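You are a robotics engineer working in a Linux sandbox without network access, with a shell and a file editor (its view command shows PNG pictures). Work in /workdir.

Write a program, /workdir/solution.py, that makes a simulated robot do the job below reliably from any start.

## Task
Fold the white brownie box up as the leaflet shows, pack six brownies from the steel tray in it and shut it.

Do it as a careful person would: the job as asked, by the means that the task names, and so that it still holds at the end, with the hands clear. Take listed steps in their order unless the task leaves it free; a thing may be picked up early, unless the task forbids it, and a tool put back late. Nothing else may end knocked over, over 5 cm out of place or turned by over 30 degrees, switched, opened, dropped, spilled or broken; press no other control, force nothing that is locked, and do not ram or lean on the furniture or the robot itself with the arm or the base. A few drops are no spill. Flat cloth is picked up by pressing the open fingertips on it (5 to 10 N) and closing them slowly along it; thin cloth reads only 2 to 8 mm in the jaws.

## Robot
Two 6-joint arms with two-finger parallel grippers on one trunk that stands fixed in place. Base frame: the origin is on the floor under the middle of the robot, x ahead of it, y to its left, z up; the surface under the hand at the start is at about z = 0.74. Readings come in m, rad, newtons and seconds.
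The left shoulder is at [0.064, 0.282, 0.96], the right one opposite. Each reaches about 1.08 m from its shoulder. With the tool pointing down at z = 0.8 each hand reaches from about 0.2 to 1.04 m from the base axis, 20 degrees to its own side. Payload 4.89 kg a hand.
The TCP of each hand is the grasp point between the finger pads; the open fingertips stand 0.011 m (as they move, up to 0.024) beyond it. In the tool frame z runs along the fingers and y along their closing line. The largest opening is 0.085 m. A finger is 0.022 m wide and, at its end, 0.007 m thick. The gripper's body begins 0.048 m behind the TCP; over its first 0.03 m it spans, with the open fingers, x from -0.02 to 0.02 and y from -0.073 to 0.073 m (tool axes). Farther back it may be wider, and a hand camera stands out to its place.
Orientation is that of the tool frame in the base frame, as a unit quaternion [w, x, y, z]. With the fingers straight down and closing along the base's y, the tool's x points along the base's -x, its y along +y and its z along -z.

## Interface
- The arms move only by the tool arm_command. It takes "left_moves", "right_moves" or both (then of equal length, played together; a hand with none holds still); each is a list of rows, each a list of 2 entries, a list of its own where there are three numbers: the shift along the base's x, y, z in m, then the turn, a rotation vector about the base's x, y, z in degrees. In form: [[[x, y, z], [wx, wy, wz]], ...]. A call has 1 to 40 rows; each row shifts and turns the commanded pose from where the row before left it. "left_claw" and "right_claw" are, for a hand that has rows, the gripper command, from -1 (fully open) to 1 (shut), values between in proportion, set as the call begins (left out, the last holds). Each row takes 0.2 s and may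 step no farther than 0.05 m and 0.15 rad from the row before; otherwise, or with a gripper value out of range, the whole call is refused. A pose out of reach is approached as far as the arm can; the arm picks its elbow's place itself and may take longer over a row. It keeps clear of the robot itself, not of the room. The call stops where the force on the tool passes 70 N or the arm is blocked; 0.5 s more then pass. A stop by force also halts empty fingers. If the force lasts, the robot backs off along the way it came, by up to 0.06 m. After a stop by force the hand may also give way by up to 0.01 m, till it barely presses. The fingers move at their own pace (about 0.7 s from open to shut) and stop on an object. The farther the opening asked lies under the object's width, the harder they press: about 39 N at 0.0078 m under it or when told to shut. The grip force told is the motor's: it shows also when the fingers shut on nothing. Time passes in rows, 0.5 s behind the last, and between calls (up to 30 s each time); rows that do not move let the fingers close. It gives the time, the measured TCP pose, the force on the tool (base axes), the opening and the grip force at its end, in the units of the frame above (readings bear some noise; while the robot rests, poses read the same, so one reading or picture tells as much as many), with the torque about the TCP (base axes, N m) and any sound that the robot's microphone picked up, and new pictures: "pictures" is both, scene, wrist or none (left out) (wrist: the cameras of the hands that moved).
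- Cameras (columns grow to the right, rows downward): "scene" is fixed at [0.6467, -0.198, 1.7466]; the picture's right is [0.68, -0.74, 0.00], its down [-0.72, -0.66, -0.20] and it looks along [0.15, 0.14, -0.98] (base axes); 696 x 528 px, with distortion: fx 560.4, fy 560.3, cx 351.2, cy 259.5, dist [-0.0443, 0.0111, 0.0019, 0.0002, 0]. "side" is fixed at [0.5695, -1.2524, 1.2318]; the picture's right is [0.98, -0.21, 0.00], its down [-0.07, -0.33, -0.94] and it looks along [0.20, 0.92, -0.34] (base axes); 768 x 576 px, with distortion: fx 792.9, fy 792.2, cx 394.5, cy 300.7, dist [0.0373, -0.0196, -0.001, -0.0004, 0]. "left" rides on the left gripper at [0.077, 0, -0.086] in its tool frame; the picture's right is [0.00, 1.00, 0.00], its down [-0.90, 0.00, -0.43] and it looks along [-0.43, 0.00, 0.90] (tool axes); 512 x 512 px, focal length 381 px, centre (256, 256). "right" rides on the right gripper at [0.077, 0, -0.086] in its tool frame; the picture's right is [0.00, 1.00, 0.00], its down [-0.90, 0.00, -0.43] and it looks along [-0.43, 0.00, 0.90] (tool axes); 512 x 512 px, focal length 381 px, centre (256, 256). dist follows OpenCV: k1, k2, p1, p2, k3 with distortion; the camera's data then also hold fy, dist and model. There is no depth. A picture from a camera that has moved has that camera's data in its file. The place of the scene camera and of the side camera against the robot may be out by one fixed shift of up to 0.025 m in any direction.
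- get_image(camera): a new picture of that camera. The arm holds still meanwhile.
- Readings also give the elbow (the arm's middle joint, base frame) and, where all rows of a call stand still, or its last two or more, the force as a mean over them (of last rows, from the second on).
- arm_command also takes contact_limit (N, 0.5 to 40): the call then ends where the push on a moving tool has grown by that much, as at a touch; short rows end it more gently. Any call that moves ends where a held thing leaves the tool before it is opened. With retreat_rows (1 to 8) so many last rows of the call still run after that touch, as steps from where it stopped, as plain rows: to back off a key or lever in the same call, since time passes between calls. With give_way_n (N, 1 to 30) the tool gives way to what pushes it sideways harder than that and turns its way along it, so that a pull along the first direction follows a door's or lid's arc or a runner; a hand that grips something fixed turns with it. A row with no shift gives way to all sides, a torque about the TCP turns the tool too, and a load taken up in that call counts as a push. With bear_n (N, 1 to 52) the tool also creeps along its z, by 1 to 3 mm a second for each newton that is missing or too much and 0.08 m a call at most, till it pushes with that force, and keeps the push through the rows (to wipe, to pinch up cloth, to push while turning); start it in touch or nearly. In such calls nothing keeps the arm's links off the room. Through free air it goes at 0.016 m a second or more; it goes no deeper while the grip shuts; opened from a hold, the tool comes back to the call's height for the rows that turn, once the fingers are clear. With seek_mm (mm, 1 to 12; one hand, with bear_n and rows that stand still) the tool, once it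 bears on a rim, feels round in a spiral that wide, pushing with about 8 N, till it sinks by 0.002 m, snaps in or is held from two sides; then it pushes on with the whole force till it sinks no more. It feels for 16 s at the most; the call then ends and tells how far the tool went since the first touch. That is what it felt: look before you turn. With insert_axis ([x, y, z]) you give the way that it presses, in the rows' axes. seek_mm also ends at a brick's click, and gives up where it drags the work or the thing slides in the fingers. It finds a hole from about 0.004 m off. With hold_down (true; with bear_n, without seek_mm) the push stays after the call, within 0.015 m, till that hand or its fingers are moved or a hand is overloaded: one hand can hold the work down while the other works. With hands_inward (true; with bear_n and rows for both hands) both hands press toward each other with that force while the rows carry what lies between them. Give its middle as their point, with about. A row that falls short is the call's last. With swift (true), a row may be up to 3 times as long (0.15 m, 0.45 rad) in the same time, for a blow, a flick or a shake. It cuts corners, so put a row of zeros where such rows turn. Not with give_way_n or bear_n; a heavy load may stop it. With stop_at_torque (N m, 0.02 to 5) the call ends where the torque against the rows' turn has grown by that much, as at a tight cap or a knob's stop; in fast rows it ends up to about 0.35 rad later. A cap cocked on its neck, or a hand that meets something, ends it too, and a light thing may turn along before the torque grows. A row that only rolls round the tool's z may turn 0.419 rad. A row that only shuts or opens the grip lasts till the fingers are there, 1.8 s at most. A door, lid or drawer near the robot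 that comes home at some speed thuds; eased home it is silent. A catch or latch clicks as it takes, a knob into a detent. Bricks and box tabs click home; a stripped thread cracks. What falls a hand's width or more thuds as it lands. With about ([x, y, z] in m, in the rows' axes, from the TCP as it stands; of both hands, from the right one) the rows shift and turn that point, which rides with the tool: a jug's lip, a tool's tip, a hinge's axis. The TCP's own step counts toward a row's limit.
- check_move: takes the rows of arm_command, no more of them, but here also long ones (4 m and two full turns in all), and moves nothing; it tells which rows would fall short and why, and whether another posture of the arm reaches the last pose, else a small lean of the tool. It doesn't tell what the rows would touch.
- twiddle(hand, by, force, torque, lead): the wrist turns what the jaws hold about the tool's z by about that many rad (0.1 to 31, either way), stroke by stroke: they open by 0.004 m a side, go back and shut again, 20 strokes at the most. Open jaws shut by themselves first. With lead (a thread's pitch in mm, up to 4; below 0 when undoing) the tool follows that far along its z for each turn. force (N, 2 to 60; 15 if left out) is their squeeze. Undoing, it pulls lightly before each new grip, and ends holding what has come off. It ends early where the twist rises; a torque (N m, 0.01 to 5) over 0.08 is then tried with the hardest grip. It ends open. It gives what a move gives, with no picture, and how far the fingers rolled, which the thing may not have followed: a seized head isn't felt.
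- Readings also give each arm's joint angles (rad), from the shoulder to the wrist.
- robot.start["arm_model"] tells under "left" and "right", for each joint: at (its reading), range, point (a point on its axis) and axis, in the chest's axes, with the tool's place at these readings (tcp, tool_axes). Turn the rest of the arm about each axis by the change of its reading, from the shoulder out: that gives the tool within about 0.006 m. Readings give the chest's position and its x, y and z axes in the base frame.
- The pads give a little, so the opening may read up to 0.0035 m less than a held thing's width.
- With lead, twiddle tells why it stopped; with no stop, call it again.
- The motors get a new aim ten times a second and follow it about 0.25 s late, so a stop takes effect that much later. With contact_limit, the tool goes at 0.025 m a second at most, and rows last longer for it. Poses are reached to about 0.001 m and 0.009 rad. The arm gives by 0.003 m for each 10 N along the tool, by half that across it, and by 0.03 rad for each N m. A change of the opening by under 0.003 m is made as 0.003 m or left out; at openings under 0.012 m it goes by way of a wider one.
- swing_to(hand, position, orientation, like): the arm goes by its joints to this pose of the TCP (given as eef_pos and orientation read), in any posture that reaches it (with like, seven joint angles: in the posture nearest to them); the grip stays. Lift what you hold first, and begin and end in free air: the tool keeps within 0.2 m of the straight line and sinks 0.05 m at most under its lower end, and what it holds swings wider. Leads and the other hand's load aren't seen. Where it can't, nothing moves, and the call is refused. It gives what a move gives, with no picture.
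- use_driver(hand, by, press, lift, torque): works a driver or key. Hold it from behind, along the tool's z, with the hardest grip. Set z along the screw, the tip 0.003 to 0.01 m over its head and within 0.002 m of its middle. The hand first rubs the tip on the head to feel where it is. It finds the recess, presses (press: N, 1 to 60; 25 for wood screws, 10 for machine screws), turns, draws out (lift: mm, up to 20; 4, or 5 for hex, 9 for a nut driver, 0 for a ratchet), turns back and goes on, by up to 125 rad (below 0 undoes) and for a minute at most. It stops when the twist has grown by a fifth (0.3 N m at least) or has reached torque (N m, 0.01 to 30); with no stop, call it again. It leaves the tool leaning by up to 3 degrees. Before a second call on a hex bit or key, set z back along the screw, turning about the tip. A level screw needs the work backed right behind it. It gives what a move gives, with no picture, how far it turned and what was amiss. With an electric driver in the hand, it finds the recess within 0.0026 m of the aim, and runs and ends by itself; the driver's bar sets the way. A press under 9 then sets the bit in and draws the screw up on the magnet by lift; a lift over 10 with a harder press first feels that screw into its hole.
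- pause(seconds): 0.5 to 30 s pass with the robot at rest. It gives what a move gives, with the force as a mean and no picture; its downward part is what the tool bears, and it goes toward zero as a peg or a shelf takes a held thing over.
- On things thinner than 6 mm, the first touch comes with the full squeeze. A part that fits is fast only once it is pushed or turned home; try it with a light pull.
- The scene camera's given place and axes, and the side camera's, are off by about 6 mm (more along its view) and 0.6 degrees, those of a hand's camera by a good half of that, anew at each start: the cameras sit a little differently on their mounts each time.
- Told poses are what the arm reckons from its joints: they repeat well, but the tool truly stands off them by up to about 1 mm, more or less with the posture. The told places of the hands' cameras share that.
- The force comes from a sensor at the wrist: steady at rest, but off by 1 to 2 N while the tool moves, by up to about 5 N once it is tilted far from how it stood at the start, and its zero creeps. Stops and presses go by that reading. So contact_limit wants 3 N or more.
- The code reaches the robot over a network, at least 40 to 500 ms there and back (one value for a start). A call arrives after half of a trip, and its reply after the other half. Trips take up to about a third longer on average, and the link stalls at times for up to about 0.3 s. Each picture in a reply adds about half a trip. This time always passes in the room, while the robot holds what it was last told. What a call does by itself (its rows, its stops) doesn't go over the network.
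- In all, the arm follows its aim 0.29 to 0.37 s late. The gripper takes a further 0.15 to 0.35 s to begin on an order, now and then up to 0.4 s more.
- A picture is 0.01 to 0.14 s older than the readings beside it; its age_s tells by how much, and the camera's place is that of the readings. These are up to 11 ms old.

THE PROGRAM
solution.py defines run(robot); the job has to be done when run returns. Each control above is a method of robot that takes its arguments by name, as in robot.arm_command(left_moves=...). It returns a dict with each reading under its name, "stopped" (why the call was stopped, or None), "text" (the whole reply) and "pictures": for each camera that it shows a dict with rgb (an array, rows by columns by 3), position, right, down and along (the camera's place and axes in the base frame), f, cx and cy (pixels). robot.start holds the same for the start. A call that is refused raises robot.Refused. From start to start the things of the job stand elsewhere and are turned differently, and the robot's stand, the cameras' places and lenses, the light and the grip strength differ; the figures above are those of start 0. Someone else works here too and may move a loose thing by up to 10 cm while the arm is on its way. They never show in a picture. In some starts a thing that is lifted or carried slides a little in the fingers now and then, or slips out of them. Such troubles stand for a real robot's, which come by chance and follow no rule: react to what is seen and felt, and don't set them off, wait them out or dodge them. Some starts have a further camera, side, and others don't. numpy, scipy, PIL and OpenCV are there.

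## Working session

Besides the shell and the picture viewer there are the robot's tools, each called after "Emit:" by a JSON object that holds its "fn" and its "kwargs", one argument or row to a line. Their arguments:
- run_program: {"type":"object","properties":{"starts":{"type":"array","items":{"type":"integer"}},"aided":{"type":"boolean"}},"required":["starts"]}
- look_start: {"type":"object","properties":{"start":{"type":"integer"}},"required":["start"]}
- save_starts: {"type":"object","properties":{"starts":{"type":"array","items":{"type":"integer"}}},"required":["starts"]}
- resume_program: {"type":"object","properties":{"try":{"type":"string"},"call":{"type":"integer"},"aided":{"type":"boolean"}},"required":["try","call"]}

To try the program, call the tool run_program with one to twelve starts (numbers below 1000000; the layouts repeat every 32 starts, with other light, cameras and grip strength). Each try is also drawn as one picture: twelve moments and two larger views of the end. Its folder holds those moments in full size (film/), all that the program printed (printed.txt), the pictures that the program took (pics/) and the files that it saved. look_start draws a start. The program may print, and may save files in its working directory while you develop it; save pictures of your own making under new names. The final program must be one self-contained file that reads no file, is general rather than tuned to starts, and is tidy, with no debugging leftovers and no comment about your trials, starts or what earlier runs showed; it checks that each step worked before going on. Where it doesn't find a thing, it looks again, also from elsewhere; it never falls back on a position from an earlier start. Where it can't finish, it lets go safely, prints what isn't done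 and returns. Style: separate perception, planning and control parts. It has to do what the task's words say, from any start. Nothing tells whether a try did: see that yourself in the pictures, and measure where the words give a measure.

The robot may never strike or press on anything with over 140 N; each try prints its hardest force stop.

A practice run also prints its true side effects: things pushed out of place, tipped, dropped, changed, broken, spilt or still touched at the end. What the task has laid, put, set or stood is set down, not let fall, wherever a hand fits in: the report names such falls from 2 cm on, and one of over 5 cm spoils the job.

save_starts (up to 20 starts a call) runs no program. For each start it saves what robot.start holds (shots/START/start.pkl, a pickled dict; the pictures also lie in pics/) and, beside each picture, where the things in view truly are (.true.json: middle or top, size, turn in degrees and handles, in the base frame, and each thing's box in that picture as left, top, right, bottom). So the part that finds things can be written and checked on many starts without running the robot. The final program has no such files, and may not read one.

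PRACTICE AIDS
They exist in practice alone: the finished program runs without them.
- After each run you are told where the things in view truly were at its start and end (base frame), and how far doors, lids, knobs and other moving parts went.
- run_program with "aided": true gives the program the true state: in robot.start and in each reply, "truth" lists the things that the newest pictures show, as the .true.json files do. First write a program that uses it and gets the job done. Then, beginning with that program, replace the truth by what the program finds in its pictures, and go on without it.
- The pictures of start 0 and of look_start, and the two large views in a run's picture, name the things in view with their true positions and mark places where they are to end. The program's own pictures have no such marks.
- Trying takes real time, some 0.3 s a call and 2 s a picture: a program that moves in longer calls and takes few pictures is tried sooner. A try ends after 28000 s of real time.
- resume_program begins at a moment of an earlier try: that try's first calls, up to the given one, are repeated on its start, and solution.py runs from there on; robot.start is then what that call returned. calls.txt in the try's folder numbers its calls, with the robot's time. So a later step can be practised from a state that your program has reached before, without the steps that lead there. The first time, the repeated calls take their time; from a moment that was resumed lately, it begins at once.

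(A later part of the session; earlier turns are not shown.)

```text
The box is folded, packed with six brownies and shut.

start 3023: the program ran to its end; ended at 732 s after 361 calls; force stops 0; side effects: none; picture: runs/065_start3023/film.png
truly, at the start (base frame, m): white brownie box middle [0.792, -0.201, 0.741], turned -165.0 degrees; brownie middle [0.818, 0.061, 0.753], turned -95.0 degrees; white brownie box inside top [0.792, -0.203, 0.743], turned -165.0 degrees; brownie middle [0.888, 0.118, 0.753], turned -92.0 degrees; brownie middle [0.82, 0.121, 0.753], turned -89.0 degrees; brownie middle [0.886, 0.058, 0.753], turned -89.0 degrees; brownie middle [0.75, 0.064, 0.753], turned -92.0 degrees; brownie middle [0.752, 0.124, 0.753], turned -95.0 degrees; white brownie box right back ear middle [0.713, -0.344, 0.741], turned to 0.0 degrees (shut 90.0, open 0.0); white brownie box right side middle [0.683, -0.231, 0.741], turned to 0.0 degrees (shut 90.0, open 0.0); white brownie box right lid wing middle [0.754, -0.455, 0.741], turned to 0.0 degrees (shut 90.0, open 0.0); white brownie box back wall middle [0.823, -0.316, 0.741], turned to -0.0 degrees (shut 90.0, open 0.0); white brownie box lid middle [0.852, -0.425, 0.741], turned to 0.0 degrees (shut 90.0, open 0.0); white brownie box right front ear middle [0.652, -0.117, 0.741], turned to -0.0 degrees (shut 90.0, open 0.0); white brownie box left back ear middle [0.932, -0.286, 0.741], turned to 0.0 degrees (shut 90.0, open 0.0); white brownie box front wall middle [0.761, -0.087, 0.741], turned to -0.0 degrees (shut 90.0, open 0.0)
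truly, at the end (base frame, m): white brownie box middle [0.7, -0.13, 0.741], turned -178.0 degrees; brownie middle [0.754, -0.161, 0.752], turned -88.0 degrees; white brownie box inside top [0.7, -0.132, 0.743], turned -178.0 degrees; brownie middle [0.752, -0.101, 0.752], turned -88.0 degrees; brownie middle [0.706, -0.162, 0.752], turned -88.0 degrees; brownie middle [0.703, -0.103, 0.752], turned -88.0 degrees; brownie middle [0.656, -0.164, 0.752], turned -88.0 degrees; brownie middle [0.654, -0.105, 0.752], turned -88.0 degrees; white brownie box lid middle [0.701, -0.137, 0.794], turned to 92.6 degrees (shut 90.0, open 0.0); steel tray middle [0.819, 0.091, 0.745], turned -92.0 degrees; white brownie box wall top middle [0.698, -0.042, 0.794], turned to 93.7 degrees (shut 90.0, open 0.0); white brownie box right lid wing middle [0.619, -0.137, 0.773], turned to 90.1 degrees (shut 90.0, open 0.0); white brownie box right side middle [0.614, -0.133, 0.768], turned to 90.0 degrees (shut 90.0, open 0.0); white brownie box lid flap middle [0.698, -0.05, 0.772], turned to 87.1 degrees (shut 90.0, open 0.0); white brownie box left lid wing middle [0.782, -0.131, 0.773], turned to 90.3 degrees (shut 90.0, open 0.0); white brownie box inner wall middle [0.698, -0.046, 0.768], turned to 85.5 degrees (shut 90.0, open 0.0)
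truly, parts that move: white brownie box right back ear turns from 90 (shut) to 0 (open) degrees: 0 at the start, -78.7 to 150.2 on the way, 89.5 at the end; white brownie box right side turns from 90 (shut) to 0 (open) degrees: 0 at the start, 0 to 161.1 on the way, 90 at the end; white brownie box right lid wing turns from 90 (shut) to 0 (open) degrees: 0 at the start, 0 to 172 on the way, 90.1 at the end; white brownie box back wall turns from 90 (shut) to 0 (open) degrees: -0 at the start, -0.4 to 90.5 on the way, 87.6 at the end; white brownie box lid turns from 90 (shut) to 0 (open) degrees: 0 at the start, -2.3 to 92.6 on the way, 92.6 at the end; white brownie box right front ear turns from 90 (shut) to 0 (open) degrees: -0 at the start, -78.7 to 150.4 on the way, 89.6 at the end; white brownie box left back ear turns from 90 (shut) to 0 (open) degrees: 0 at the start, -78.3 to 150.4 on the way, 89.5 at the end; white brownie box front wall turns from 90 (shut) to 0 (open) degrees: -0 at the start, -0.3 to 90.5 on the way, 89.5 at the end
The box is folded, packed with six brownies and shut.

start 3024: the program ran to its end; ended at 755 s after 373 calls; force stops 0; side effects: none; picture: runs/065_start3024/film.png
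truly, at the start (base frame, m): white brownie box middle [0.772, -0.21, 0.741], turned 171.0 degrees; brownie middle [0.91, 0.109, 0.753], turned -86.0 degrees; white brownie box inside top [0.772, -0.212, 0.743], turned 171.0 degrees; brownie middle [0.842, 0.168, 0.753], turned -86.0 degrees; brownie middle [0.774, 0.167, 0.753], turned -92.0 degrees; brownie middle [0.91, 0.169, 0.753], turned -89.0 degrees; brownie middle [0.842, 0.108, 0.753], turned -92.0 degrees; brownie middle [0.774, 0.107, 0.753], turned -89.0 degrees; white brownie box right side middle [0.66, -0.192, 0.741], turned to -0.0 degrees (shut 90.0, open 0.0); white brownie box right back ear middle [0.641, -0.308, 0.741], turned to 0.0 degrees (shut 90.0, open 0.0); white brownie box right front ear middle [0.68, -0.076, 0.741], turned to -0.0 degrees (shut 90.0, open 0.0); white brownie box right lid wing middle [0.632, -0.425, 0.741], turned to 0.0 degrees (shut 90.0, open 0.0); white brownie box back wall middle [0.753, -0.327, 0.741], turned to -0.0 degrees (shut 90.0, open 0.0); white brownie box front wall middle [0.791, -0.094, 0.741], turned to -0.0 degrees (shut 90.0, open 0.0); steel tray middle [0.842, 0.138, 0.745], turned -89.0 degrees
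truly, at the end (base frame, m): white brownie box middle [0.696, -0.084, 0.741], turned -178.0 degrees; brownie middle [0.747, -0.114, 0.752], turned -88.0 degrees; white brownie box inside top [0.696, -0.086, 0.743], turned -178.0 degrees; brownie middle [0.743, -0.056, 0.752], turned 2.0 degrees; brownie middle [0.696, -0.116, 0.752], turned -88.0 degrees; brownie middle [0.696, -0.058, 0.752], turned -88.0 degrees; brownie middle [0.647, -0.118, 0.752], turned -88.0 degrees; brownie middle [0.645, -0.06, 0.752], turned -88.0 degrees; white brownie box lid middle [0.696, -0.092, 0.794], turned to 92.7 degrees (shut 90.0, open 0.0); white brownie box wall top middle [0.692, 0.004, 0.794], turned to 93.6 degrees (shut 90.0, open 0.0); white brownie box right lid wing middle [0.614, -0.091, 0.773], turned to 90.1 degrees (shut 90.0, open 0.0); steel tray middle [0.842, 0.137, 0.745], turned -90.0 degrees; white brownie box lid flap middle [0.693, -0.004, 0.771], turned to 87.0 degrees (shut 90.0, open 0.0); white brownie box right side middle [0.609, -0.088, 0.768], turned to 90.0 degrees (shut 90.0, open 0.0); white brownie box left lid wing middle [0.778, -0.085, 0.773], turned to 89.9 degrees (shut 90.0, open 0.0); white brownie box inner wall middle [0.692, 0.0, 0.768], turned to 85.6 degrees (shut 90.0, open 0.0)
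truly, parts that move: white brownie box right side turns from 90 (shut) to 0 (open) degrees: -0 at the start, -0 to 160.9 on the way, 90 at the end; white brownie box right back ear turns from 90 (shut) to 0 (open) degrees: 0 at the start, -78.1 to 148.7 on the way, 89.5 at the end; white brownie box right front ear turns from 90 (shut) to 0 (open) degrees: -0 at the start, -78.1 to 150.1 on the way, 89.6 at the end; white brownie box right lid wing turns from 90 (shut) to 0 (open) degrees: 0 at the start, 0 to 172 on the way, 90.1 at the end; white brownie box back wall turns from 90 (shut) to 0 (open) degrees: -0 at the start, -0.3 to 90.5 on the way, 87.6 at the end; white brownie box front wall turns from 90 (shut) to 0 (open) degrees: -0 at the start, -0 to 90.5 on the way, 89.5 at the end; white brownie box left side turns from 90 (shut) to 0 (open) degrees: -0 at the start, -0 to 161 on the way, 90 at the end; white brownie box wall top turns from 90 (shut) to 0 (open) degrees: -0 at the start, -0.1 to 98.2 on the way, 93.6 at the end
The box is folded, packed with six brownies and shut.

start 3025: the program ran to its end; ended at 712 s after 347 calls; force stops 0; side effects: none; picture: runs/065_start3025/film.png
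truly, at the start (base frame, m): white brownie box middle [0.84, -0.144, 0.741], turned -177.0 degrees; brownie middle [0.873, 0.118, 0.753], turned -88.0 degrees; white brownie box inside top [0.84, -0.145, 0.743], turned -177.0 degrees; brownie middle [0.805, 0.12, 0.753], turned -94.0 degrees; brownie middle [0.739, 0.182, 0.753], turned -94.0 degrees; brownie middle [0.807, 0.18, 0.753], turned -88.0 degrees; brownie middle [0.875, 0.178, 0.753], turned -91.0 degrees; brownie middle [0.737, 0.122, 0.753], turned -91.0 degrees; white brownie box right back ear middle [0.733, -0.267, 0.741], turned to 0.0 degrees (shut 90.0, open 0.0); white brownie box right side middle [0.727, -0.15, 0.741], turned to 0.0 degrees (shut 90.0, open 0.0); white brownie box right lid wing middle [0.75, -0.384, 0.741], turned to 0.0 degrees (shut 90.0, open 0.0); white brownie box back wall middle [0.846, -0.262, 0.741], turned to -0.0 degrees (shut 90.0, open 0.0); white brownie box right front ear middle [0.72, -0.033, 0.741], turned to -0.0 degrees (shut 90.0, open 0.0); steel tray middle [0.806, 0.15, 0.745], turned -91.0 degrees; white brownie box lid middle [0.853, -0.375, 0.741], turned to 0.0 degrees (shut 90.0, open 0.0); white brownie box front wall middle [0.833, -0.026, 0.741], turned to -0.0 degrees (shut 90.0, open 0.0)
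truly, at the end (base frame, m): white brownie box middle [0.745, -0.072, 0.741], turned -176.0 degrees; brownie middle [0.797, -0.102, 0.752], turned -86.0 degrees; white brownie box inside top [0.745, -0.074, 0.743], turned -176.0 degrees; brownie middle [0.795, -0.043, 0.752], turned -86.0 degrees; brownie middle [0.749, -0.105, 0.752], turned -86.0 degrees; brownie middle [0.745, -0.046, 0.752], turned -87.0 degrees; brownie middle [0.699, -0.108, 0.752], turned -86.0 degrees; brownie middle [0.694, -0.05, 0.752], turned -86.0 degrees; steel tray middle [0.806, 0.15, 0.745], turned -91.0 degrees; white brownie box lid middle [0.745, -0.079, 0.794], turned to 92.6 degrees (shut 90.0, open 0.0); white brownie box wall top middle [0.739, 0.016, 0.794], turned to 93.7 degrees (shut 90.0, open 0.0); white brownie box right lid wing middle [0.663, -0.081, 0.773], turned to 89.9 degrees (shut 90.0, open 0.0); white brownie box lid flap middle [0.74, 0.008, 0.772], turned to 87.1 degrees (shut 90.0, open 0.0); white brownie box right side middle [0.659, -0.078, 0.768], turned to 90.0 degrees (shut 90.0, open 0.0); white brownie box left lid wing middle [0.827, -0.07, 0.773], turned to 89.6 degrees (shut 90.0, open 0.0); white brownie box inner wall middle [0.739, 0.012, 0.768], turned to 85.5 degrees (shut 90.0, open 0.0)
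truly, parts that move: white brownie box right back ear turns from 90 (shut) to 0 (open) degrees: 0 at the start, -78.3 to 149 on the way, 89.5 at the end; white brownie box right side turns from 90 (shut) to 0 (open) degrees: 0 at the start, 0 to 161 on the way, 90 at the end; white brownie box right lid wing turns from 90 (shut) to 0 (open) degrees: 0 at the start, 0 to 172 on the way, 89.9 at the end; white brownie box back wall turns from 90 (shut) to 0 (open) degrees: -0 at the start, -0.4 to 90.5 on the way, 87.6 at the end; white brownie box right front ear turns from 90 (shut) to 0 (open) degrees: -0 at the start, -78.3 to 150.6 on the way, 89.6 at the end; white brownie box lid turns from 90 (shut) to 0 (open) degrees: 0 at the start, -2.4 to 92.6 on the way, 92.6 at the end; white brownie box front wall turns from 90 (shut) to 0 (open) degrees: -0 at the start, -0 to 90.5 on the way, 89.5 at the end; white brownie box left back ear turns from 90 (shut) to 0 (open) degrees: 0 at the start, -78.3 to 150.4 on the way, 89.5 at the end
The box is folded, packed with six brownies and shut.

start 3029: the program ran to its end; ended at 760 s after 361 calls; force stops 0; side effects: none; picture: runs/065_start3029/film.png
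truly, at the start (base frame, m): white brownie box middle [0.806, -0.299, 0.741], turned 171.0 degrees; brownie middle [0.879, 0.075, 0.753], turned 82.0 degrees; white brownie box inside top [0.806, -0.301, 0.743], turned 171.0 degrees; brownie middle [0.811, 0.085, 0.753], turned 79.0 degrees; brownie middle [0.744, 0.094, 0.753], turned 85.0 degrees; brownie middle [0.871, 0.016, 0.753], turned 79.0 degrees; brownie middle [0.736, 0.035, 0.753], turned 82.0 degrees; brownie middle [0.803, 0.025, 0.753], turned 85.0 degrees; white brownie box right back ear middle [0.677, -0.398, 0.741], turned to 0.0 degrees (shut 90.0, open 0.0); white brownie box back wall middle [0.788, -0.416, 0.741], turned to -0.0 degrees (shut 90.0, open 0.0); white brownie box right lid wing middle [0.669, -0.515, 0.741], turned to 0.0 degrees (shut 90.0, open 0.0); white brownie box right side middle [0.695, -0.281, 0.741], turned to 0.0 degrees (shut 90.0, open 0.0); white brownie box lid middle [0.771, -0.527, 0.741], turned to 0.0 degrees (shut 90.0, open 0.0); white brownie box left back ear middle [0.9, -0.432, 0.741], turned to 0.0 degrees (shut 90.0, open 0.0); white brownie box left lid wing middle [0.872, -0.547, 0.741], turned to 0.0 degrees (shut 90.0, open 0.0); white brownie box lid flap middle [0.754, -0.634, 0.741], turned to 0.0 degrees (shut 90.0, open 0.0)
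truly, at the end (base frame, m): white brownie box middle [0.696, -0.183, 0.741], turned -178.0 degrees; brownie middle [0.744, -0.215, 0.752], turned 92.0 degrees; white brownie box inside top [0.696, -0.185, 0.743], turned -178.0 degrees; brownie middle [0.743, -0.158, 0.752], turned 91.0 degrees; brownie middle [0.694, -0.217, 0.752], turned 91.0 degrees; brownie middle [0.693, -0.159, 0.752], turned 91.0 degrees; brownie middle [0.646, -0.219, 0.752], turned 91.0 degrees; brownie middle [0.644, -0.16, 0.752], turned 92.0 degrees; white brownie box lid middle [0.696, -0.19, 0.794], turned to 92.6 degrees (shut 90.0, open 0.0); steel tray middle [0.807, 0.055, 0.745], turned 82.0 degrees; white brownie box wall top middle [0.693, -0.095, 0.794], turned to 93.7 degrees (shut 90.0, open 0.0); white brownie box right lid wing middle [0.614, -0.189, 0.773], turned to 90.4 degrees (shut 90.0, open 0.0); white brownie box lid flap middle [0.693, -0.103, 0.772], turned to 87.1 degrees (shut 90.0, open 0.0); white brownie box right side middle [0.609, -0.186, 0.768], turned to 90.0 degrees (shut 90.0, open 0.0); white brownie box left lid wing middle [0.778, -0.184, 0.773], turned to 90.3 degrees (shut 90.0, open 0.0); white brownie box inner wall middle [0.693, -0.099, 0.768], turned to 85.5 degrees (shut 90.0, open 0.0)
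truly, parts that move: white brownie box right back ear turns from 90 (shut) to 0 (open) degrees: 0 at the start, -78 to 150.1 on the way, 89.5 at the end; white brownie box back wall turns from 90 (shut) to 0 (open) degrees: -0 at the start, -0.2 to 90.5 on the way, 87.6 at the end; white brownie box right lid wing turns from 90 (shut) to 0 (open) degrees: 0 at the start, 0 to 172 on the way, 90.4 at the end; white brownie box right side turns from 90 (shut) to 0 (open) degrees: 0 at the start, 0 to 160.9 on the way, 90 at the end; white brownie box lid turns from 90 (shut) to 0 (open) degrees: 0 at the start, -2.4 to 92.6 on the way, 92.6 at the end; white brownie box left back ear turns from 90 (shut) to 0 (open) degrees: 0 at the start, -78.7 to 150.7 on the way, 89.5 at the end; white brownie box left lid wing turns from 90 (shut) to 0 (open) degrees: 0 at the start, 0 to 172 on the way, 90.3 at the end; white brownie box lid flap turns from 90 (shut) to 0 (open) degrees: 0 at the start, -1.5 to 95.2 on the way, 87.1 at the end
The box is folded, packed with six brownies and shut.

start 3033: the program ran to its end; ended at 815 s after 359 calls; force stops 0; side effects: none; picture: runs/065_start3033/film.png
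truly, at the start (base frame, m): white brownie box middle [0.772, -0.239, 0.741], turned 145.0 degrees; brownie middle [0.774, 0.017, 0.753], turned -91.0 degrees; white brownie box inside top [0.771, -0.241, 0.743], turned 145.0 degrees; brownie middle [0.704, 0.074, 0.753], turned -91.0 degrees; brownie middle [0.706, 0.015, 0.753], turned -88.0 degrees; brownie middle [0.839, 0.079, 0.753], turned -88.0 degrees; brownie middle [0.771, 0.077, 0.753], turned -85.0 degrees; brownie middle [0.842, 0.019, 0.753], turned -85.0 degrees; white brownie box back wall middle [0.704, -0.336, 0.741], turned to -0.0 degrees (shut 90.0, open 0.0); white brownie box right back ear middle [0.612, -0.271, 0.741], turned to 0.0 degrees (shut 90.0, open 0.0); white brownie box lid middle [0.64, -0.429, 0.741], turned to -0.0 degrees (shut 90.0, open 0.0); white brownie box right lid wing middle [0.553, -0.373, 0.741], turned to 0.0 degrees (shut 90.0, open 0.0); white brownie box right side middle [0.679, -0.175, 0.741], turned to 0.0 degrees (shut 90.0, open 0.0); white brownie box left back ear middle [0.798, -0.4, 0.741], turned to 0.0 degrees (shut 90.0, open 0.0); white brownie box left lid wing middle [0.722, -0.491, 0.741], turned to 0.0 degrees (shut 90.0, open 0.0); white brownie box left side middle [0.865, -0.304, 0.741], turned to -0.0 degrees (shut 90.0, open 0.0)
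truly, at the end (base frame, m): white brownie box middle [0.695, -0.178, 0.741], turned -178.0 degrees; brownie middle [0.746, -0.21, 0.752], turned -88.0 degrees; white brownie box inside top [0.695, -0.18, 0.743], turned -178.0 degrees; brownie middle [0.744, -0.151, 0.752], turned -88.0 degrees; brownie middle [0.695, -0.211, 0.752], turned -88.0 degrees; brownie middle [0.694, -0.152, 0.752], turned -88.0 degrees; brownie middle [0.646, -0.213, 0.752], turned -89.0 degrees; brownie middle [0.646, -0.154, 0.752], turned -89.0 degrees; steel tray middle [0.773, 0.045, 0.745], turned -88.0 degrees; white brownie box lid middle [0.695, -0.185, 0.794], turned to 92.7 degrees (shut 90.0, open 0.0); white brownie box wall top middle [0.692, -0.09, 0.794], turned to 93.6 degrees (shut 90.0, open 0.0); white brownie box right lid wing middle [0.613, -0.184, 0.773], turned to 90.6 degrees (shut 90.0, open 0.0); white brownie box lid flap middle [0.693, -0.098, 0.771], turned to 87.0 degrees (shut 90.0, open 0.0); white brownie box right side middle [0.608, -0.181, 0.768], turned to 90.0 degrees (shut 90.0, open 0.0); white brownie box left lid wing middle [0.777, -0.18, 0.773], turned to 91.0 degrees (shut 90.0, open 0.0); white brownie box inner wall middle [0.693, -0.094, 0.768], turned to 85.7 degrees (shut 90.0, open 0.0)
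truly, parts that move: white brownie box back wall turns from 90 (shut) to 0 (open) degrees: -0 at the start, -0.3 to 90.5 on the way, 87.6 at the end; white brownie box right back ear turns from 90 (shut) to 0 (open) degrees: 0 at the start, -78.3 to 149.6 on the way, 89.5 at the end; white brownie box lid turns from 90 (shut) to 0 (open) degrees: -0 at the start, -2.4 to 92.7 on the way, 92.7 at the end; white brownie box right lid wing turns from 90 (shut) to 0 (open) degrees: 0 at the start, 0 to 172 on the way, 90.6 at the end; white brownie box right side turns from 90 (shut) to 0 (open) degrees: 0 at the start, 0 to 161 on the way, 90 at the end; white brownie box left back ear turns from 90 (shut) to 0 (open) degrees: 0 at the start, -78.9 to 151.2 on the way, 89.5 at the end; white brownie box left lid wing turns from 90 (shut) to 0 (open) degrees: 0 at the start, 0 to 172 on the way, 91 at the end; white brownie box left side turns from 90 (shut) to 0 (open) degrees: -0 at the start, -0 to 161.2 on the way, 90 at the end
The box is folded, packed with six brownies and shut.

start 3034: the program ran to its end; ended at 852 s after 433 calls; force stops 0; side effects: none; picture: runs/065_start3034/film.png
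truly, at the start (base frame, m): white brownie box middle [0.759, -0.096, 0.741], turned 145.0 degrees; brownie middle [0.729, 0.199, 0.753], turned -95.0 degrees; white brownie box inside top [0.758, -0.097, 0.743], turned 145.0 degrees; brownie middle [0.661, 0.202, 0.753], turned -92.0 degrees; brownie middle [0.799, 0.256, 0.753], turned -92.0 degrees; brownie middle [0.797, 0.196, 0.753], turned -89.0 degrees; brownie middle [0.663, 0.262, 0.753], turned -95.0 degrees; brownie middle [0.731, 0.259, 0.753], turned -89.0 degrees; white brownie box back wall middle [0.691, -0.193, 0.741], turned to -0.0 degrees (shut 90.0, open 0.0); white brownie box right back ear middle [0.599, -0.128, 0.741], turned to 0.0 degrees (shut 90.0, open 0.0); white brownie box lid middle [0.626, -0.286, 0.741], turned to -0.0 degrees (shut 90.0, open 0.0); white brownie box left back ear middle [0.784, -0.257, 0.741], turned to 0.0 degrees (shut 90.0, open 0.0); white brownie box right lid wing middle [0.54, -0.229, 0.741], turned to 0.0 degrees (shut 90.0, open 0.0); white brownie box left lid wing middle [0.709, -0.347, 0.741], turned to 0.0 degrees (shut 90.0, open 0.0); white brownie box right side middle [0.666, -0.031, 0.741], turned to 0.0 degrees (shut 90.0, open 0.0); white brownie box left side middle [0.852, -0.161, 0.741], turned to -0.0 degrees (shut 90.0, open 0.0)
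truly, at the end (base frame, m): white brownie box middle [0.695, 0.002, 0.741], turned -177.0 degrees; brownie middle [0.747, -0.025, 0.752], turned -86.0 degrees; white brownie box inside top [0.695, 0.001, 0.743], turned -177.0 degrees; brownie middle [0.743, 0.033, 0.753], turned -86.0 degrees; brownie middle [0.697, -0.028, 0.752], turned -87.0 degrees; brownie middle [0.695, 0.03, 0.753], turned -86.0 degrees; brownie middle [0.649, -0.031, 0.752], turned -87.0 degrees; brownie middle [0.645, 0.027, 0.753], turned 3.0 degrees; steel tray middle [0.73, 0.229, 0.745], turned -92.0 degrees; white brownie box lid middle [0.695, -0.005, 0.794], turned to 92.4 degrees (shut 90.0, open 0.0); white brownie box wall top middle [0.69, 0.091, 0.794], turned to 94.8 degrees (shut 90.0, open 0.0); white brownie box right lid wing middle [0.613, -0.006, 0.774], turned to 90.0 degrees (shut 90.0, open 0.0); white brownie box lid flap middle [0.69, 0.082, 0.773], turned to 87.3 degrees (shut 90.0, open 0.0); white brownie box right side middle [0.608, -0.003, 0.768], turned to 90.4 degrees (shut 90.0, open 0.0); white brownie box left lid wing middle [0.777, 0.003, 0.774], turned to 90.0 degrees (shut 90.0, open 0.0); white brownie box inner wall middle [0.69, 0.087, 0.768], turned to 84.4 degrees (shut 90.0, open 0.0)
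truly, parts that move: white brownie box back wall turns from 90 (shut) to 0 (open) degrees: -0 at the start, -0.3 to 90.5 on the way, 87.6 at the end; white brownie box right back ear turns from 90 (shut) to 0 (open) degrees: 0 at the start, -77.6 to 150.3 on the way, 89.5 at the end; white brownie box lid turns from 90 (shut) to 0 (open) degrees: -0 at the start, -2.4 to 92.4 on the way, 92.4 at the end; white brownie box left back ear turns from 90 (shut) to 0 (open) degrees: 0 at the start, -78.9 to 150.7 on the way, 89.5 at the end; white brownie box right lid wing turns from 90 (shut) to 0 (open) degrees: 0 at the start, 0 to 172 on the way, 90 at the end; white brownie box left lid wing turns from 90 (shut) to 0 (open) degrees: 0 at the start, 0 to 172 on the way, 90 at the end; white brownie box right side turns from 90 (shut) to 0 (open) degrees: 0 at the start, 0 to 160.8 on the way, 90.4 at the end; white brownie box left side turns from 90 (shut) to 0 (open) degrees: -0 at the start, -0 to 161.2 on the way, 90 at the end
The box is folded, packed with six brownies and shut.

start 3038: the program ran to its end; ended at 737 s after 369 calls; force stops 0; side effects: none; picture: runs/065_start3038/film.png
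truly, at the start (base frame, m): white brownie box middle [0.775, -0.167, 0.741], turned 170.0 degrees; brownie middle [0.889, 0.134, 0.753], turned -91.0 degrees; white brownie box inside top [0.775, -0.169, 0.743], turned 170.0 degrees; brownie middle [0.884, 0.074, 0.753], turned -97.0 degrees; brownie middle [0.821, 0.139, 0.753], turned -97.0 degrees; brownie middle [0.952, 0.069, 0.753], turned -91.0 degrees; brownie middle [0.956, 0.129, 0.753], turned -94.0 degrees; brownie middle [0.816, 0.079, 0.753], turned -94.0 degrees; white brownie box right back ear middle [0.643, -0.263, 0.741], turned to 0.0 degrees (shut 90.0, open 0.0); white brownie box right side middle [0.664, -0.147, 0.741], turned to -0.0 degrees (shut 90.0, open 0.0); white brownie box right lid wing middle [0.633, -0.38, 0.741], turned to 0.0 degrees (shut 90.0, open 0.0); white brownie box back wall middle [0.754, -0.284, 0.741], turned to -0.0 degrees (shut 90.0, open 0.0); white brownie box lid middle [0.734, -0.395, 0.741], turned to 0.0 degrees (shut 90.0, open 0.0); white brownie box right front ear middle [0.685, -0.032, 0.741], turned to -0.0 degrees (shut 90.0, open 0.0); white brownie box inner wall middle [0.807, 0.007, 0.741], turned to -0.0 degrees (shut 90.0, open 0.0); steel tray middle [0.886, 0.104, 0.745], turned -94.0 degrees
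truly, at the end (base frame, m): white brownie box middle [0.746, -0.122, 0.741], turned -176.0 degrees; brownie middle [0.799, -0.15, 0.752], turned -85.0 degrees; white brownie box inside top [0.746, -0.123, 0.743], turned -176.0 degrees; brownie middle [0.795, -0.092, 0.752], turned -85.0 degrees; brownie middle [0.75, -0.153, 0.752], turned -85.0 degrees; brownie middle [0.745, -0.095, 0.752], turned -85.0 degrees; brownie middle [0.7, -0.157, 0.752], turned -85.0 degrees; brownie middle [0.697, -0.1, 0.752], turned -86.0 degrees; white brownie box lid middle [0.747, -0.129, 0.794], turned to 92.5 degrees (shut 90.0, open 0.0); white brownie box wall top middle [0.74, -0.033, 0.794], turned to 93.7 degrees (shut 90.0, open 0.0); white brownie box right lid wing middle [0.665, -0.131, 0.774], turned to 90.2 degrees (shut 90.0, open 0.0); steel tray middle [0.886, 0.104, 0.745], turned -94.0 degrees; white brownie box lid flap middle [0.74, -0.042, 0.772], turned to 87.2 degrees (shut 90.0, open 0.0); white brownie box right side middle [0.66, -0.128, 0.768], turned to 90.0 degrees (shut 90.0, open 0.0); white brownie box left lid wing middle [0.828, -0.119, 0.774], turned to 89.9 degrees (shut 90.0, open 0.0); white brownie box inner wall middle [0.74, -0.037, 0.768], turned to 85.5 degrees (shut 90.0, open 0.0)
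truly, parts that move: white brownie box right back ear turns from 90 (shut) to 0 (open) degrees: 0 at the start, -78.2 to 147.9 on the way, 89.5 at the end; white brownie box right side turns from 90 (shut) to 0 (open) degrees: -0 at the start, -0 to 160.9 on the way, 90 at the end; white brownie box right lid wing turns from 90 (shut) to 0 (open) degrees: 0 at the start, 0 to 172 on the way, 90.2 at the end; white brownie box back wall turns from 90 (shut) to 0 (open) degrees: -0 at the start, -0.4 to 90.5 on the way, 87.6 at the end; white brownie box lid turns from 90 (shut) to 0 (open) degrees: 0 at the start, -2.4 to 92.5 on the way, 92.5 at the end; white brownie box right front ear turns from 90 (shut) to 0 (open) degrees: -0 at the start, -78.2 to 151.7 on the way, 89.6 at the end; white brownie box inner wall turns from 90 (shut) to 0 (open) degrees: -0 at the start, -0 to 109.7 on the way, 85.5 at the end; white brownie box left back ear turns from 90 (shut) to 0 (open) degrees: 0 at the start, -78.5 to 151.8 on the way, 89.5 at the end
The box is folded, packed with six brownies and shut.

start 500019: the program ran to its end; ended at 756 s after 388 calls; force stops 0; side effects: none; picture: runs/065_start500019/film.png
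truly, at the start (base frame, m): white brownie box middle [0.846, -0.151, 0.741], turned 146.0 degrees; brownie middle [0.712, 0.121, 0.753], turned -87.0 degrees; white brownie box inside top [0.845, -0.152, 0.743], turned 146.0 degrees; brownie middle [0.709, 0.181, 0.753], turned -90.0 degrees; brownie middle [0.844, 0.188, 0.753], turned -87.0 degrees; brownie middle [0.776, 0.185, 0.753], turned -84.0 degrees; brownie middle [0.78, 0.125, 0.753], turned -90.0 degrees; brownie middle [0.848, 0.128, 0.753], turned -84.0 degrees; white brownie box right back ear middle [0.687, -0.185, 0.741], turned to 0.0 degrees (shut 90.0, open 0.0); white brownie box right lid wing middle [0.629, -0.288, 0.741], turned to 0.0 degrees (shut 90.0, open 0.0); white brownie box right side middle [0.752, -0.087, 0.741], turned to 0.0 degrees (shut 90.0, open 0.0); white brownie box back wall middle [0.78, -0.249, 0.741], turned to -0.0 degrees (shut 90.0, open 0.0); white brownie box lid middle [0.717, -0.342, 0.741], turned to 0.0 degrees (shut 90.0, open 0.0); steel tray middle [0.778, 0.155, 0.745], turned -87.0 degrees; white brownie box lid flap middle [0.656, -0.432, 0.741], turned to 0.0 degrees (shut 90.0, open 0.0); white brownie box right front ear middle [0.818, 0.01, 0.741], turned to -0.0 degrees (shut 90.0, open 0.0)
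truly, at the end (base frame, m): white brownie box middle [0.7, -0.07, 0.741], turned -179.0 degrees; brownie middle [0.748, -0.102, 0.752], turned -88.0 degrees; white brownie box inside top [0.7, -0.072, 0.743], turned -179.0 degrees; brownie middle [0.746, -0.043, 0.752], turned -88.0 degrees; brownie middle [0.699, -0.103, 0.752], turned -89.0 degrees; brownie middle [0.699, -0.045, 0.752], turned -89.0 degrees; brownie middle [0.649, -0.103, 0.752], turned -89.0 degrees; brownie middle [0.649, -0.045, 0.752], turned -89.0 degrees; steel tray middle [0.778, 0.153, 0.745], turned -87.0 degrees; white brownie box lid middle [0.7, -0.077, 0.794], turned to 92.6 degrees (shut 90.0, open 0.0); white brownie box wall top middle [0.698, 0.018, 0.794], turned to 93.6 degrees (shut 90.0, open 0.0); white brownie box right lid wing middle [0.617, -0.076, 0.773], turned to 89.4 degrees (shut 90.0, open 0.0); white brownie box lid flap middle [0.698, 0.01, 0.772], turned to 87.1 degrees (shut 90.0, open 0.0); white brownie box right side middle [0.613, -0.072, 0.768], turned to 90.0 degrees (shut 90.0, open 0.0); white brownie box left lid wing middle [0.782, -0.072, 0.773], turned to 89.6 degrees (shut 90.0, open 0.0); white brownie box inner wall middle [0.698, 0.014, 0.768], turned to 85.7 degrees (shut 90.0, open 0.0)
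truly, parts that move: white brownie box right back ear turns from 90 (shut) to 0 (open) degrees: 0 at the start, -78.3 to 148.4 on the way, 89.5 at the end; white brownie box right lid wing turns from 90 (shut) to 0 (open) degrees: 0 at the start, 0 to 172 on the way, 89.4 at the end; white brownie box right side turns from 90 (shut) to 0 (open) degrees: 0 at the start, 0 to 161 on the way, 90 at the end; white brownie box back wall turns from 90 (shut) to 0 (open) degrees: -0 at the start, -0.4 to 90.5 on the way, 87.6 at the end; white brownie box lid turns from 90 (shut) to 0 (open) degrees: 0 at the start, -2.5 to 92.6 on the way, 92.6 at the end; white brownie box lid flap turns from 90 (shut) to 0 (open) degrees: 0 at the start, -1.5 to 96.4 on the way, 87.1 at the end; white brownie box right front ear turns from 90 (shut) to 0 (open) degrees: -0 at the start, -78.3 to 151.9 on the way, 89.6 at the end; white brownie box left back ear turns from 90 (shut) to 0 (open) degrees: 0 at the start, -78.5 to 149.2 on the way, 89.5 at the end
The box is folded, packed with six brownies and shut.

start 777780: the program ran to its end; ended at 174 s after 76 calls; force stops 0; side effects: none; picture: runs/065_start777780/film.png
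truly, at the start (base frame, m): white brownie box middle [0.83, -0.157, 0.741], turned -164.0 degrees; brownie middle [0.716, 0.186, 0.753], turned 88.0 degrees; white brownie box inside top [0.831, -0.159, 0.743], turned -164.0 degrees; brownie middle [0.787, 0.243, 0.753], turned 85.0 degrees; brownie middle [0.784, 0.183, 0.753], turned 91.0 degrees; brownie middle [0.852, 0.18, 0.753], turned 85.0 degrees; brownie middle [0.719, 0.246, 0.753], turned 91.0 degrees; brownie middle [0.855, 0.24, 0.753], turned 88.0 degrees; white brownie box right side middle [0.721, -0.188, 0.741], turned to 0.0 degrees (shut 90.0, open 0.0); white brownie box right front ear middle [0.69, -0.075, 0.741], turned to -0.0 degrees (shut 90.0, open 0.0); steel tray middle [0.785, 0.213, 0.745], turned 88.0 degrees; white brownie box right back ear middle [0.753, -0.301, 0.741], turned to 0.0 degrees (shut 90.0, open 0.0); white brownie box front wall middle [0.798, -0.043, 0.741], turned to -0.0 degrees (shut 90.0, open 0.0); white brownie box wall top middle [0.79, -0.015, 0.741], turned to -0.0 degrees (shut 90.0, open 0.0)
truly, at the end (base frame, m): white brownie box middle [0.656, -0.097, 0.741], turned 180.0 degrees; brownie middle [0.716, 0.186, 0.753], turned 88.0 degrees; white brownie box inside top [0.656, -0.098, 0.743], turned 180.0 degrees; brownie middle [0.787, 0.243, 0.753], turned 85.0 degrees; brownie middle [0.784, 0.183, 0.753], turned 91.0 degrees; brownie middle [0.852, 0.18, 0.753], turned 85.0 degrees; brownie middle [0.719, 0.246, 0.753], turned 91.0 degrees; brownie middle [0.855, 0.24, 0.753], turned 88.0 degrees; steel tray middle [0.785, 0.213, 0.745], turned 88.0 degrees; white brownie box back wall middle [0.655, -0.215, 0.742], turned to 0.0 degrees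 (shut 90.0, open 0.0); white brownie box right back ear middle [0.542, -0.214, 0.742], turned to 0.0 degrees (shut 90.0, open 0.0); white brownie box left front ear middle [0.769, 0.021, 0.742], turned to 0.1 degrees (shut 90.0, open 0.0); white brownie box inner wall middle [0.656, 0.081, 0.742], turned to 0.0 degrees (shut 90.0, open 0.0); white brownie box right side middle [0.543, -0.096, 0.742], turned to 0.0 degrees (shut 90.0, open 0.0); white brownie box wall top middle [0.656, 0.052, 0.742], turned to -0.0 degrees (shut 90.0, open 0.0); white brownie box left back ear middle [0.768, -0.214, 0.742], turned to 0.1 degrees (shut 90.0, open 0.0)
truly, parts that move: white brownie box right side turns from 90 (shut) to 0 (open) degrees: 0 at the start, 0 to 0 on the way, 0 at the end; white brownie box right front ear turns from 90 (shut) to 0 (open) degrees: -0 at the start, -0 to -0 on the way, 0 at the end; white brownie box right back ear turns from 90 (shut) to 0 (open) degrees: 0 at the start, 0 to 0 on the way, 0 at the end; white brownie box front wall turns from 90 (shut) to 0 (open) degrees: -0 at the start, -0 to 0.1 on the way, 0.1 at the end; white brownie box wall top turns from 90 (shut) to 0 (open) degrees: -0 at the start, -0 to -0 on the way, -0 at the end; white brownie box back wall turns from 90 (shut) to 0 (open) degrees: -0 at the start, -0 to -0 on the way, 0 at the end; white brownie box right lid wing turns from 90 (shut) to 0 (open) degrees: 0 at the start, 0 to 0 on the way, 0 at the end; white brownie box lid turns from 90 (shut) to 0 (open) degrees: 0 at the start, 0 to 0 on the way, -0 at the end
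Stopped: the flat box could not be slid to the table's edge.
Not done: slide the blank to the table's edge; raise the side walls; fold the ears in; roll the front wall over the ears and lock it; raise the back wall; bend the lid's flap and wings; stand the lid's wings up; slide the box next to the tray; pack the six brownies; shut the lid.
```

```bash
cd /workdir && ls && wc -l src/*.py solution.py && grep -n "def slide_to_edge" -A90 src/e_job.py
```

```text
backup
pics
runs
shots
solution.py
src
start0
tools
view
   236 src/a_model.py
   300 src/b_see.py
   269 src/c_plan.py
   186 src/d_control.py
   590 src/e_job.py
    56 src/lib0.py
    38 src/x.py
    94 src/z_dev.py
  1575 solution.py
  3344 total
229:    def slide_to_edge(self):
230-        """Lays the blank partly over the table's edge, where fingers get under its panels."""
231-        goal = work_place(self.box, self.table_edge, self.tray)
232-        # It needs room to turn, both from the tray and from the edge.
233-        room = abs(sin(self.box.yaw)) * vec(0.1, -0.04, 0)
234-        self.drag(goal.p + room + 0.01 * U - self.box.p)
235-        for _ in range(3 * TRIES):
236-            shift = goal.p - self.box.p
237-            if abs(self.box.yaw) > 2:
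238-                self.square_up()
239-            elif abs(shift[0]) > 0.004 or not -0.008 < shift[1] < 0.025:
240-                self.drag(shift)
241-            else:
242-                return
243-        raise Failure("the flat box could not be slid to the table's edge")
244-
245-    def keep_at_edge(self):
246-        """Slides the half folded box back to the table's edge if it has been moved away."""
247-        goal = work_place(self.box, self.table_edge, self.tray).shifted(-TIPPING_SLIDE * U)
248-        for _ in range(TRIES):
249-            shift = goal.p - self.box.p
250-            if abs(shift[0]) > 0.02 or abs(shift[1]) > 0.05:
251-                self.park_left()
252-                self.drag(shift)
253-
254-    def slide_to_tray(self):
255-        self.park_left()
256-        self.find_tray(vec(*self.tray.mean(0), self.box.p[2]))
257-        goal = packing_place(self.box, self.table_edge, self.tray)
258-        for _ in range(TRIES):
259-            self.drag(goal.p - self.box.p)
260-            if distance(goal, self.box) < 0.02:
261-                return
262-        raise Failure("the box could not be slid next to the tray")
263-
264-    # ---- side walls and ears ----
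265-
266-    def lift_far_side(self, name):
267-        """The left hand tips the blank over the table's edge, so that the right gets under it."""
268-        if name in self.folds:
269-            self.park_left()
270-            self.slide_to_edge()
271-        leans = ((30, 0), (30, 42), (25, 42), (20, 45), (15, 45))
272-        above, beside, ramp, *arc = self.within_reach("right", starmap(far_side_lift, leans))
273-        tipper = self.left_over(-0.115, 0.06)
274-        self.go(openings={"left": 0, "right": 0}, right=[above, beside.shifted(0.02 * Z)],
275-                left=self.hop("left", tipper.shifted(0.015 * Z), 0.08))
276-        self.go(SLOW, left=[tipper.shifted(vec(0.006, 0, -0.015))], right=[beside])
277-        self.go(SLOW, left=[self.here("left"), tipper.shifted(vec(0.008, 0, 0.005))], right=[ramp])
278-        self.box = self.box @ Pose(-TIPPING_SLIDE * U)
279-        self.pin("left", self.left_over(0, 0.055), 0.06, gap=0.012)
280-        self.go(STEADY, right=arc)
281-
282-    def crease_side(self, name):
283-        """Folds a side wall right over. The near one is off the table and is taken from below."""
284-        self.keep_at_edge()
285-        self.pin("left", self.left_over(0, 0.055), 0.1)
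286-        arc = side_arc(name, -10, 140, 33) if name == "near side" else side_arc(name, 45, 140)
287-        beside = arc[0].shifted(0.016 * side_of(name) * U)
288-        self.go(openings={"right": 0}, right=self.hop("right", beside.shifted(0.03 * Z), 0.11))
289-        self.go(STEADY, right=[beside] + arc)
290-        self.go(SLOW, right=side_arc(name, 140, 166))
291-        self.rig.wait(SETTING_TIME)
292-        self.go(STEADY, right=side_arc(name, 166, 80))
293-
294-    def raise_sides(self):
295-        self.fold(["far side"], 35, self.lift_far_side)
296-        self.fold(SIDES, 88, self.crease_side)
297-
298-    def twist_ear(self, name):
299-        self.pin("left", self.left_over(0.005, 0.188, 40), 0.05)
300-        twist = ear_twist(name, self.folds.get(name, EAR_SPLAY), 153)
301-        self.descend("right", twist[0], 0.1, 0.035)
302-        self.rig.grip("right", FORK)
303-        self.go(STEADY, right=twist)
304-        self.rig.wait(SETTING_TIME)
305-        self.go(STEADY, right=ear_twist(name, 153, 92))
306-        self.rig.grip("right", 0.02)
307-        self.go(STEADY, right=[self.here("right").shifted(0.045 * Z)])
308-
309-    def fold_ears(self):
310-        for ears in (BACK_EARS, FRONT_EARS):
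311-            self.fold(ears, 74, self.twist_ear, SIDES)
312-
313-    # ---- front wall ----
314-
315-    def roll_front_wall(self):
316-        """Stands the front wall up and rolls the inner wall over the ears, down into the box."""
317-        self.keep_at_edge()
318-        self.pin("right", standing(0.005, -0.06, CARD, axes(0, 30, -90)), 0.1)
319-        arc = front_wall_arc(self.table_edge - (self.box @ (0.2 * V))[0])
```

```bash
cd /workdir && ls runs/065_start777780 runs/065_start777780/pics | head -100; cat runs/065_start777780/printed.txt; cut -c1-260 runs/065_start777780/calls.txt
```

```text
runs/065_start777780:
calls.txt
film
film.png
pics
printed.txt
solution.py

runs/065_start777780/pics:
000_left.json
000_left.png
000_right.json
000_right.png
000_scene.json
000_scene.png
000_side.json
000_side.png
002_right.json
002_right.png
005_right.json
005_right.png
009_left.json
009_left.png
010_right.json
010_right.png
012_left.json
012_left.png
023_right.json
023_right.png
031_right.json
031_right.png
039_right.json
039_right.png
047_right.json
047_right.png
055_right.json
055_right.png
063_right.json
063_right.png
071_right.json
071_right.png
078_right.json
078_right.png
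086_right.json
086_right.png
096_right.json
096_right.png
Stopped: the flat box could not be slid to the table's edge.
Not done: slide the blank to the table's edge; raise the side walls; fold the ears in; roll the front wall over the ears and lock it; raise the back wall; bend the lid's flap and wings; stand the lid's wings up; slide the box next to the tray; pack the six brownies; shut the lid.
1 4.5 s arm_command
2 5.0 s get_image
3 10.3 s arm_command
4 10.8 s get_image
5 14.6 s arm_command
6 18.2 s arm_command
7 18.7 s get_image
8 19.4 s get_image
9 22.6 s arm_command
10 23.0 s get_image
11 27.4 s arm_command
12 29.0 s arm_command
13 30.6 s arm_command
14 33.7 s arm_command
15 35.3 s arm_command
16 36.6 s arm_command
17 38.9 s arm_command
18 39.4 s get_image
19 43.5 s arm_command
20 45.1 s arm_command
21 50.8 s arm_command
22 52.2 s arm_command
23 55.0 s arm_command
24 55.5 s get_image
25 60.2 s arm_command
26 61.9 s arm_command
27 64.5 s arm_command
28 65.8 s arm_command
29 68.7 s arm_command
30 69.2 s get_image
31 73.7 s arm_command
32 75.4 s arm_command
33 77.8 s arm_command
34 79.0 s arm_command
35 82.1 s arm_command
36 82.6 s get_image
37 87.2 s arm_command
38 88.8 s arm_command
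39 91.2 s arm_command
40 92.5 s arm_command
41 95.5 s arm_command
42 95.9 s get_image
43 100.3 s arm_command
44 102.1 s arm_command
45 104.4 s arm_command
46 105.7 s arm_command
47 108.5 s arm_command
48 109.0 s get_image
49 113.6 s arm_command
50 115.3 s arm_command
51 117.6 s arm_command
52 118.9 s arm_command
53 121.8 s arm_command
54 122.3 s get_image
55 127.1 s arm_command
56 128.7 s arm_command
57 131.0 s arm_command
58 132.2 s arm_command
59 135.2 s arm_command
60 135.7 s get_image
61 140.3 s arm_command
62 141.8 s arm_command
63 143.9 s arm_command
64 145.1 s arm_command
65 148.1 s arm_command
66 148.5 s get_image
67 152.3 s arm_command
68 153.9 s arm_command
69 155.4 s arm_command
70 157.9 s arm_command
71 159.6 s arm_command
72 160.9 s arm_command
73 163.2 s arm_command
74 163.7 s get_image
75 168.8 s arm_command
76 173.4 s arm_command
```

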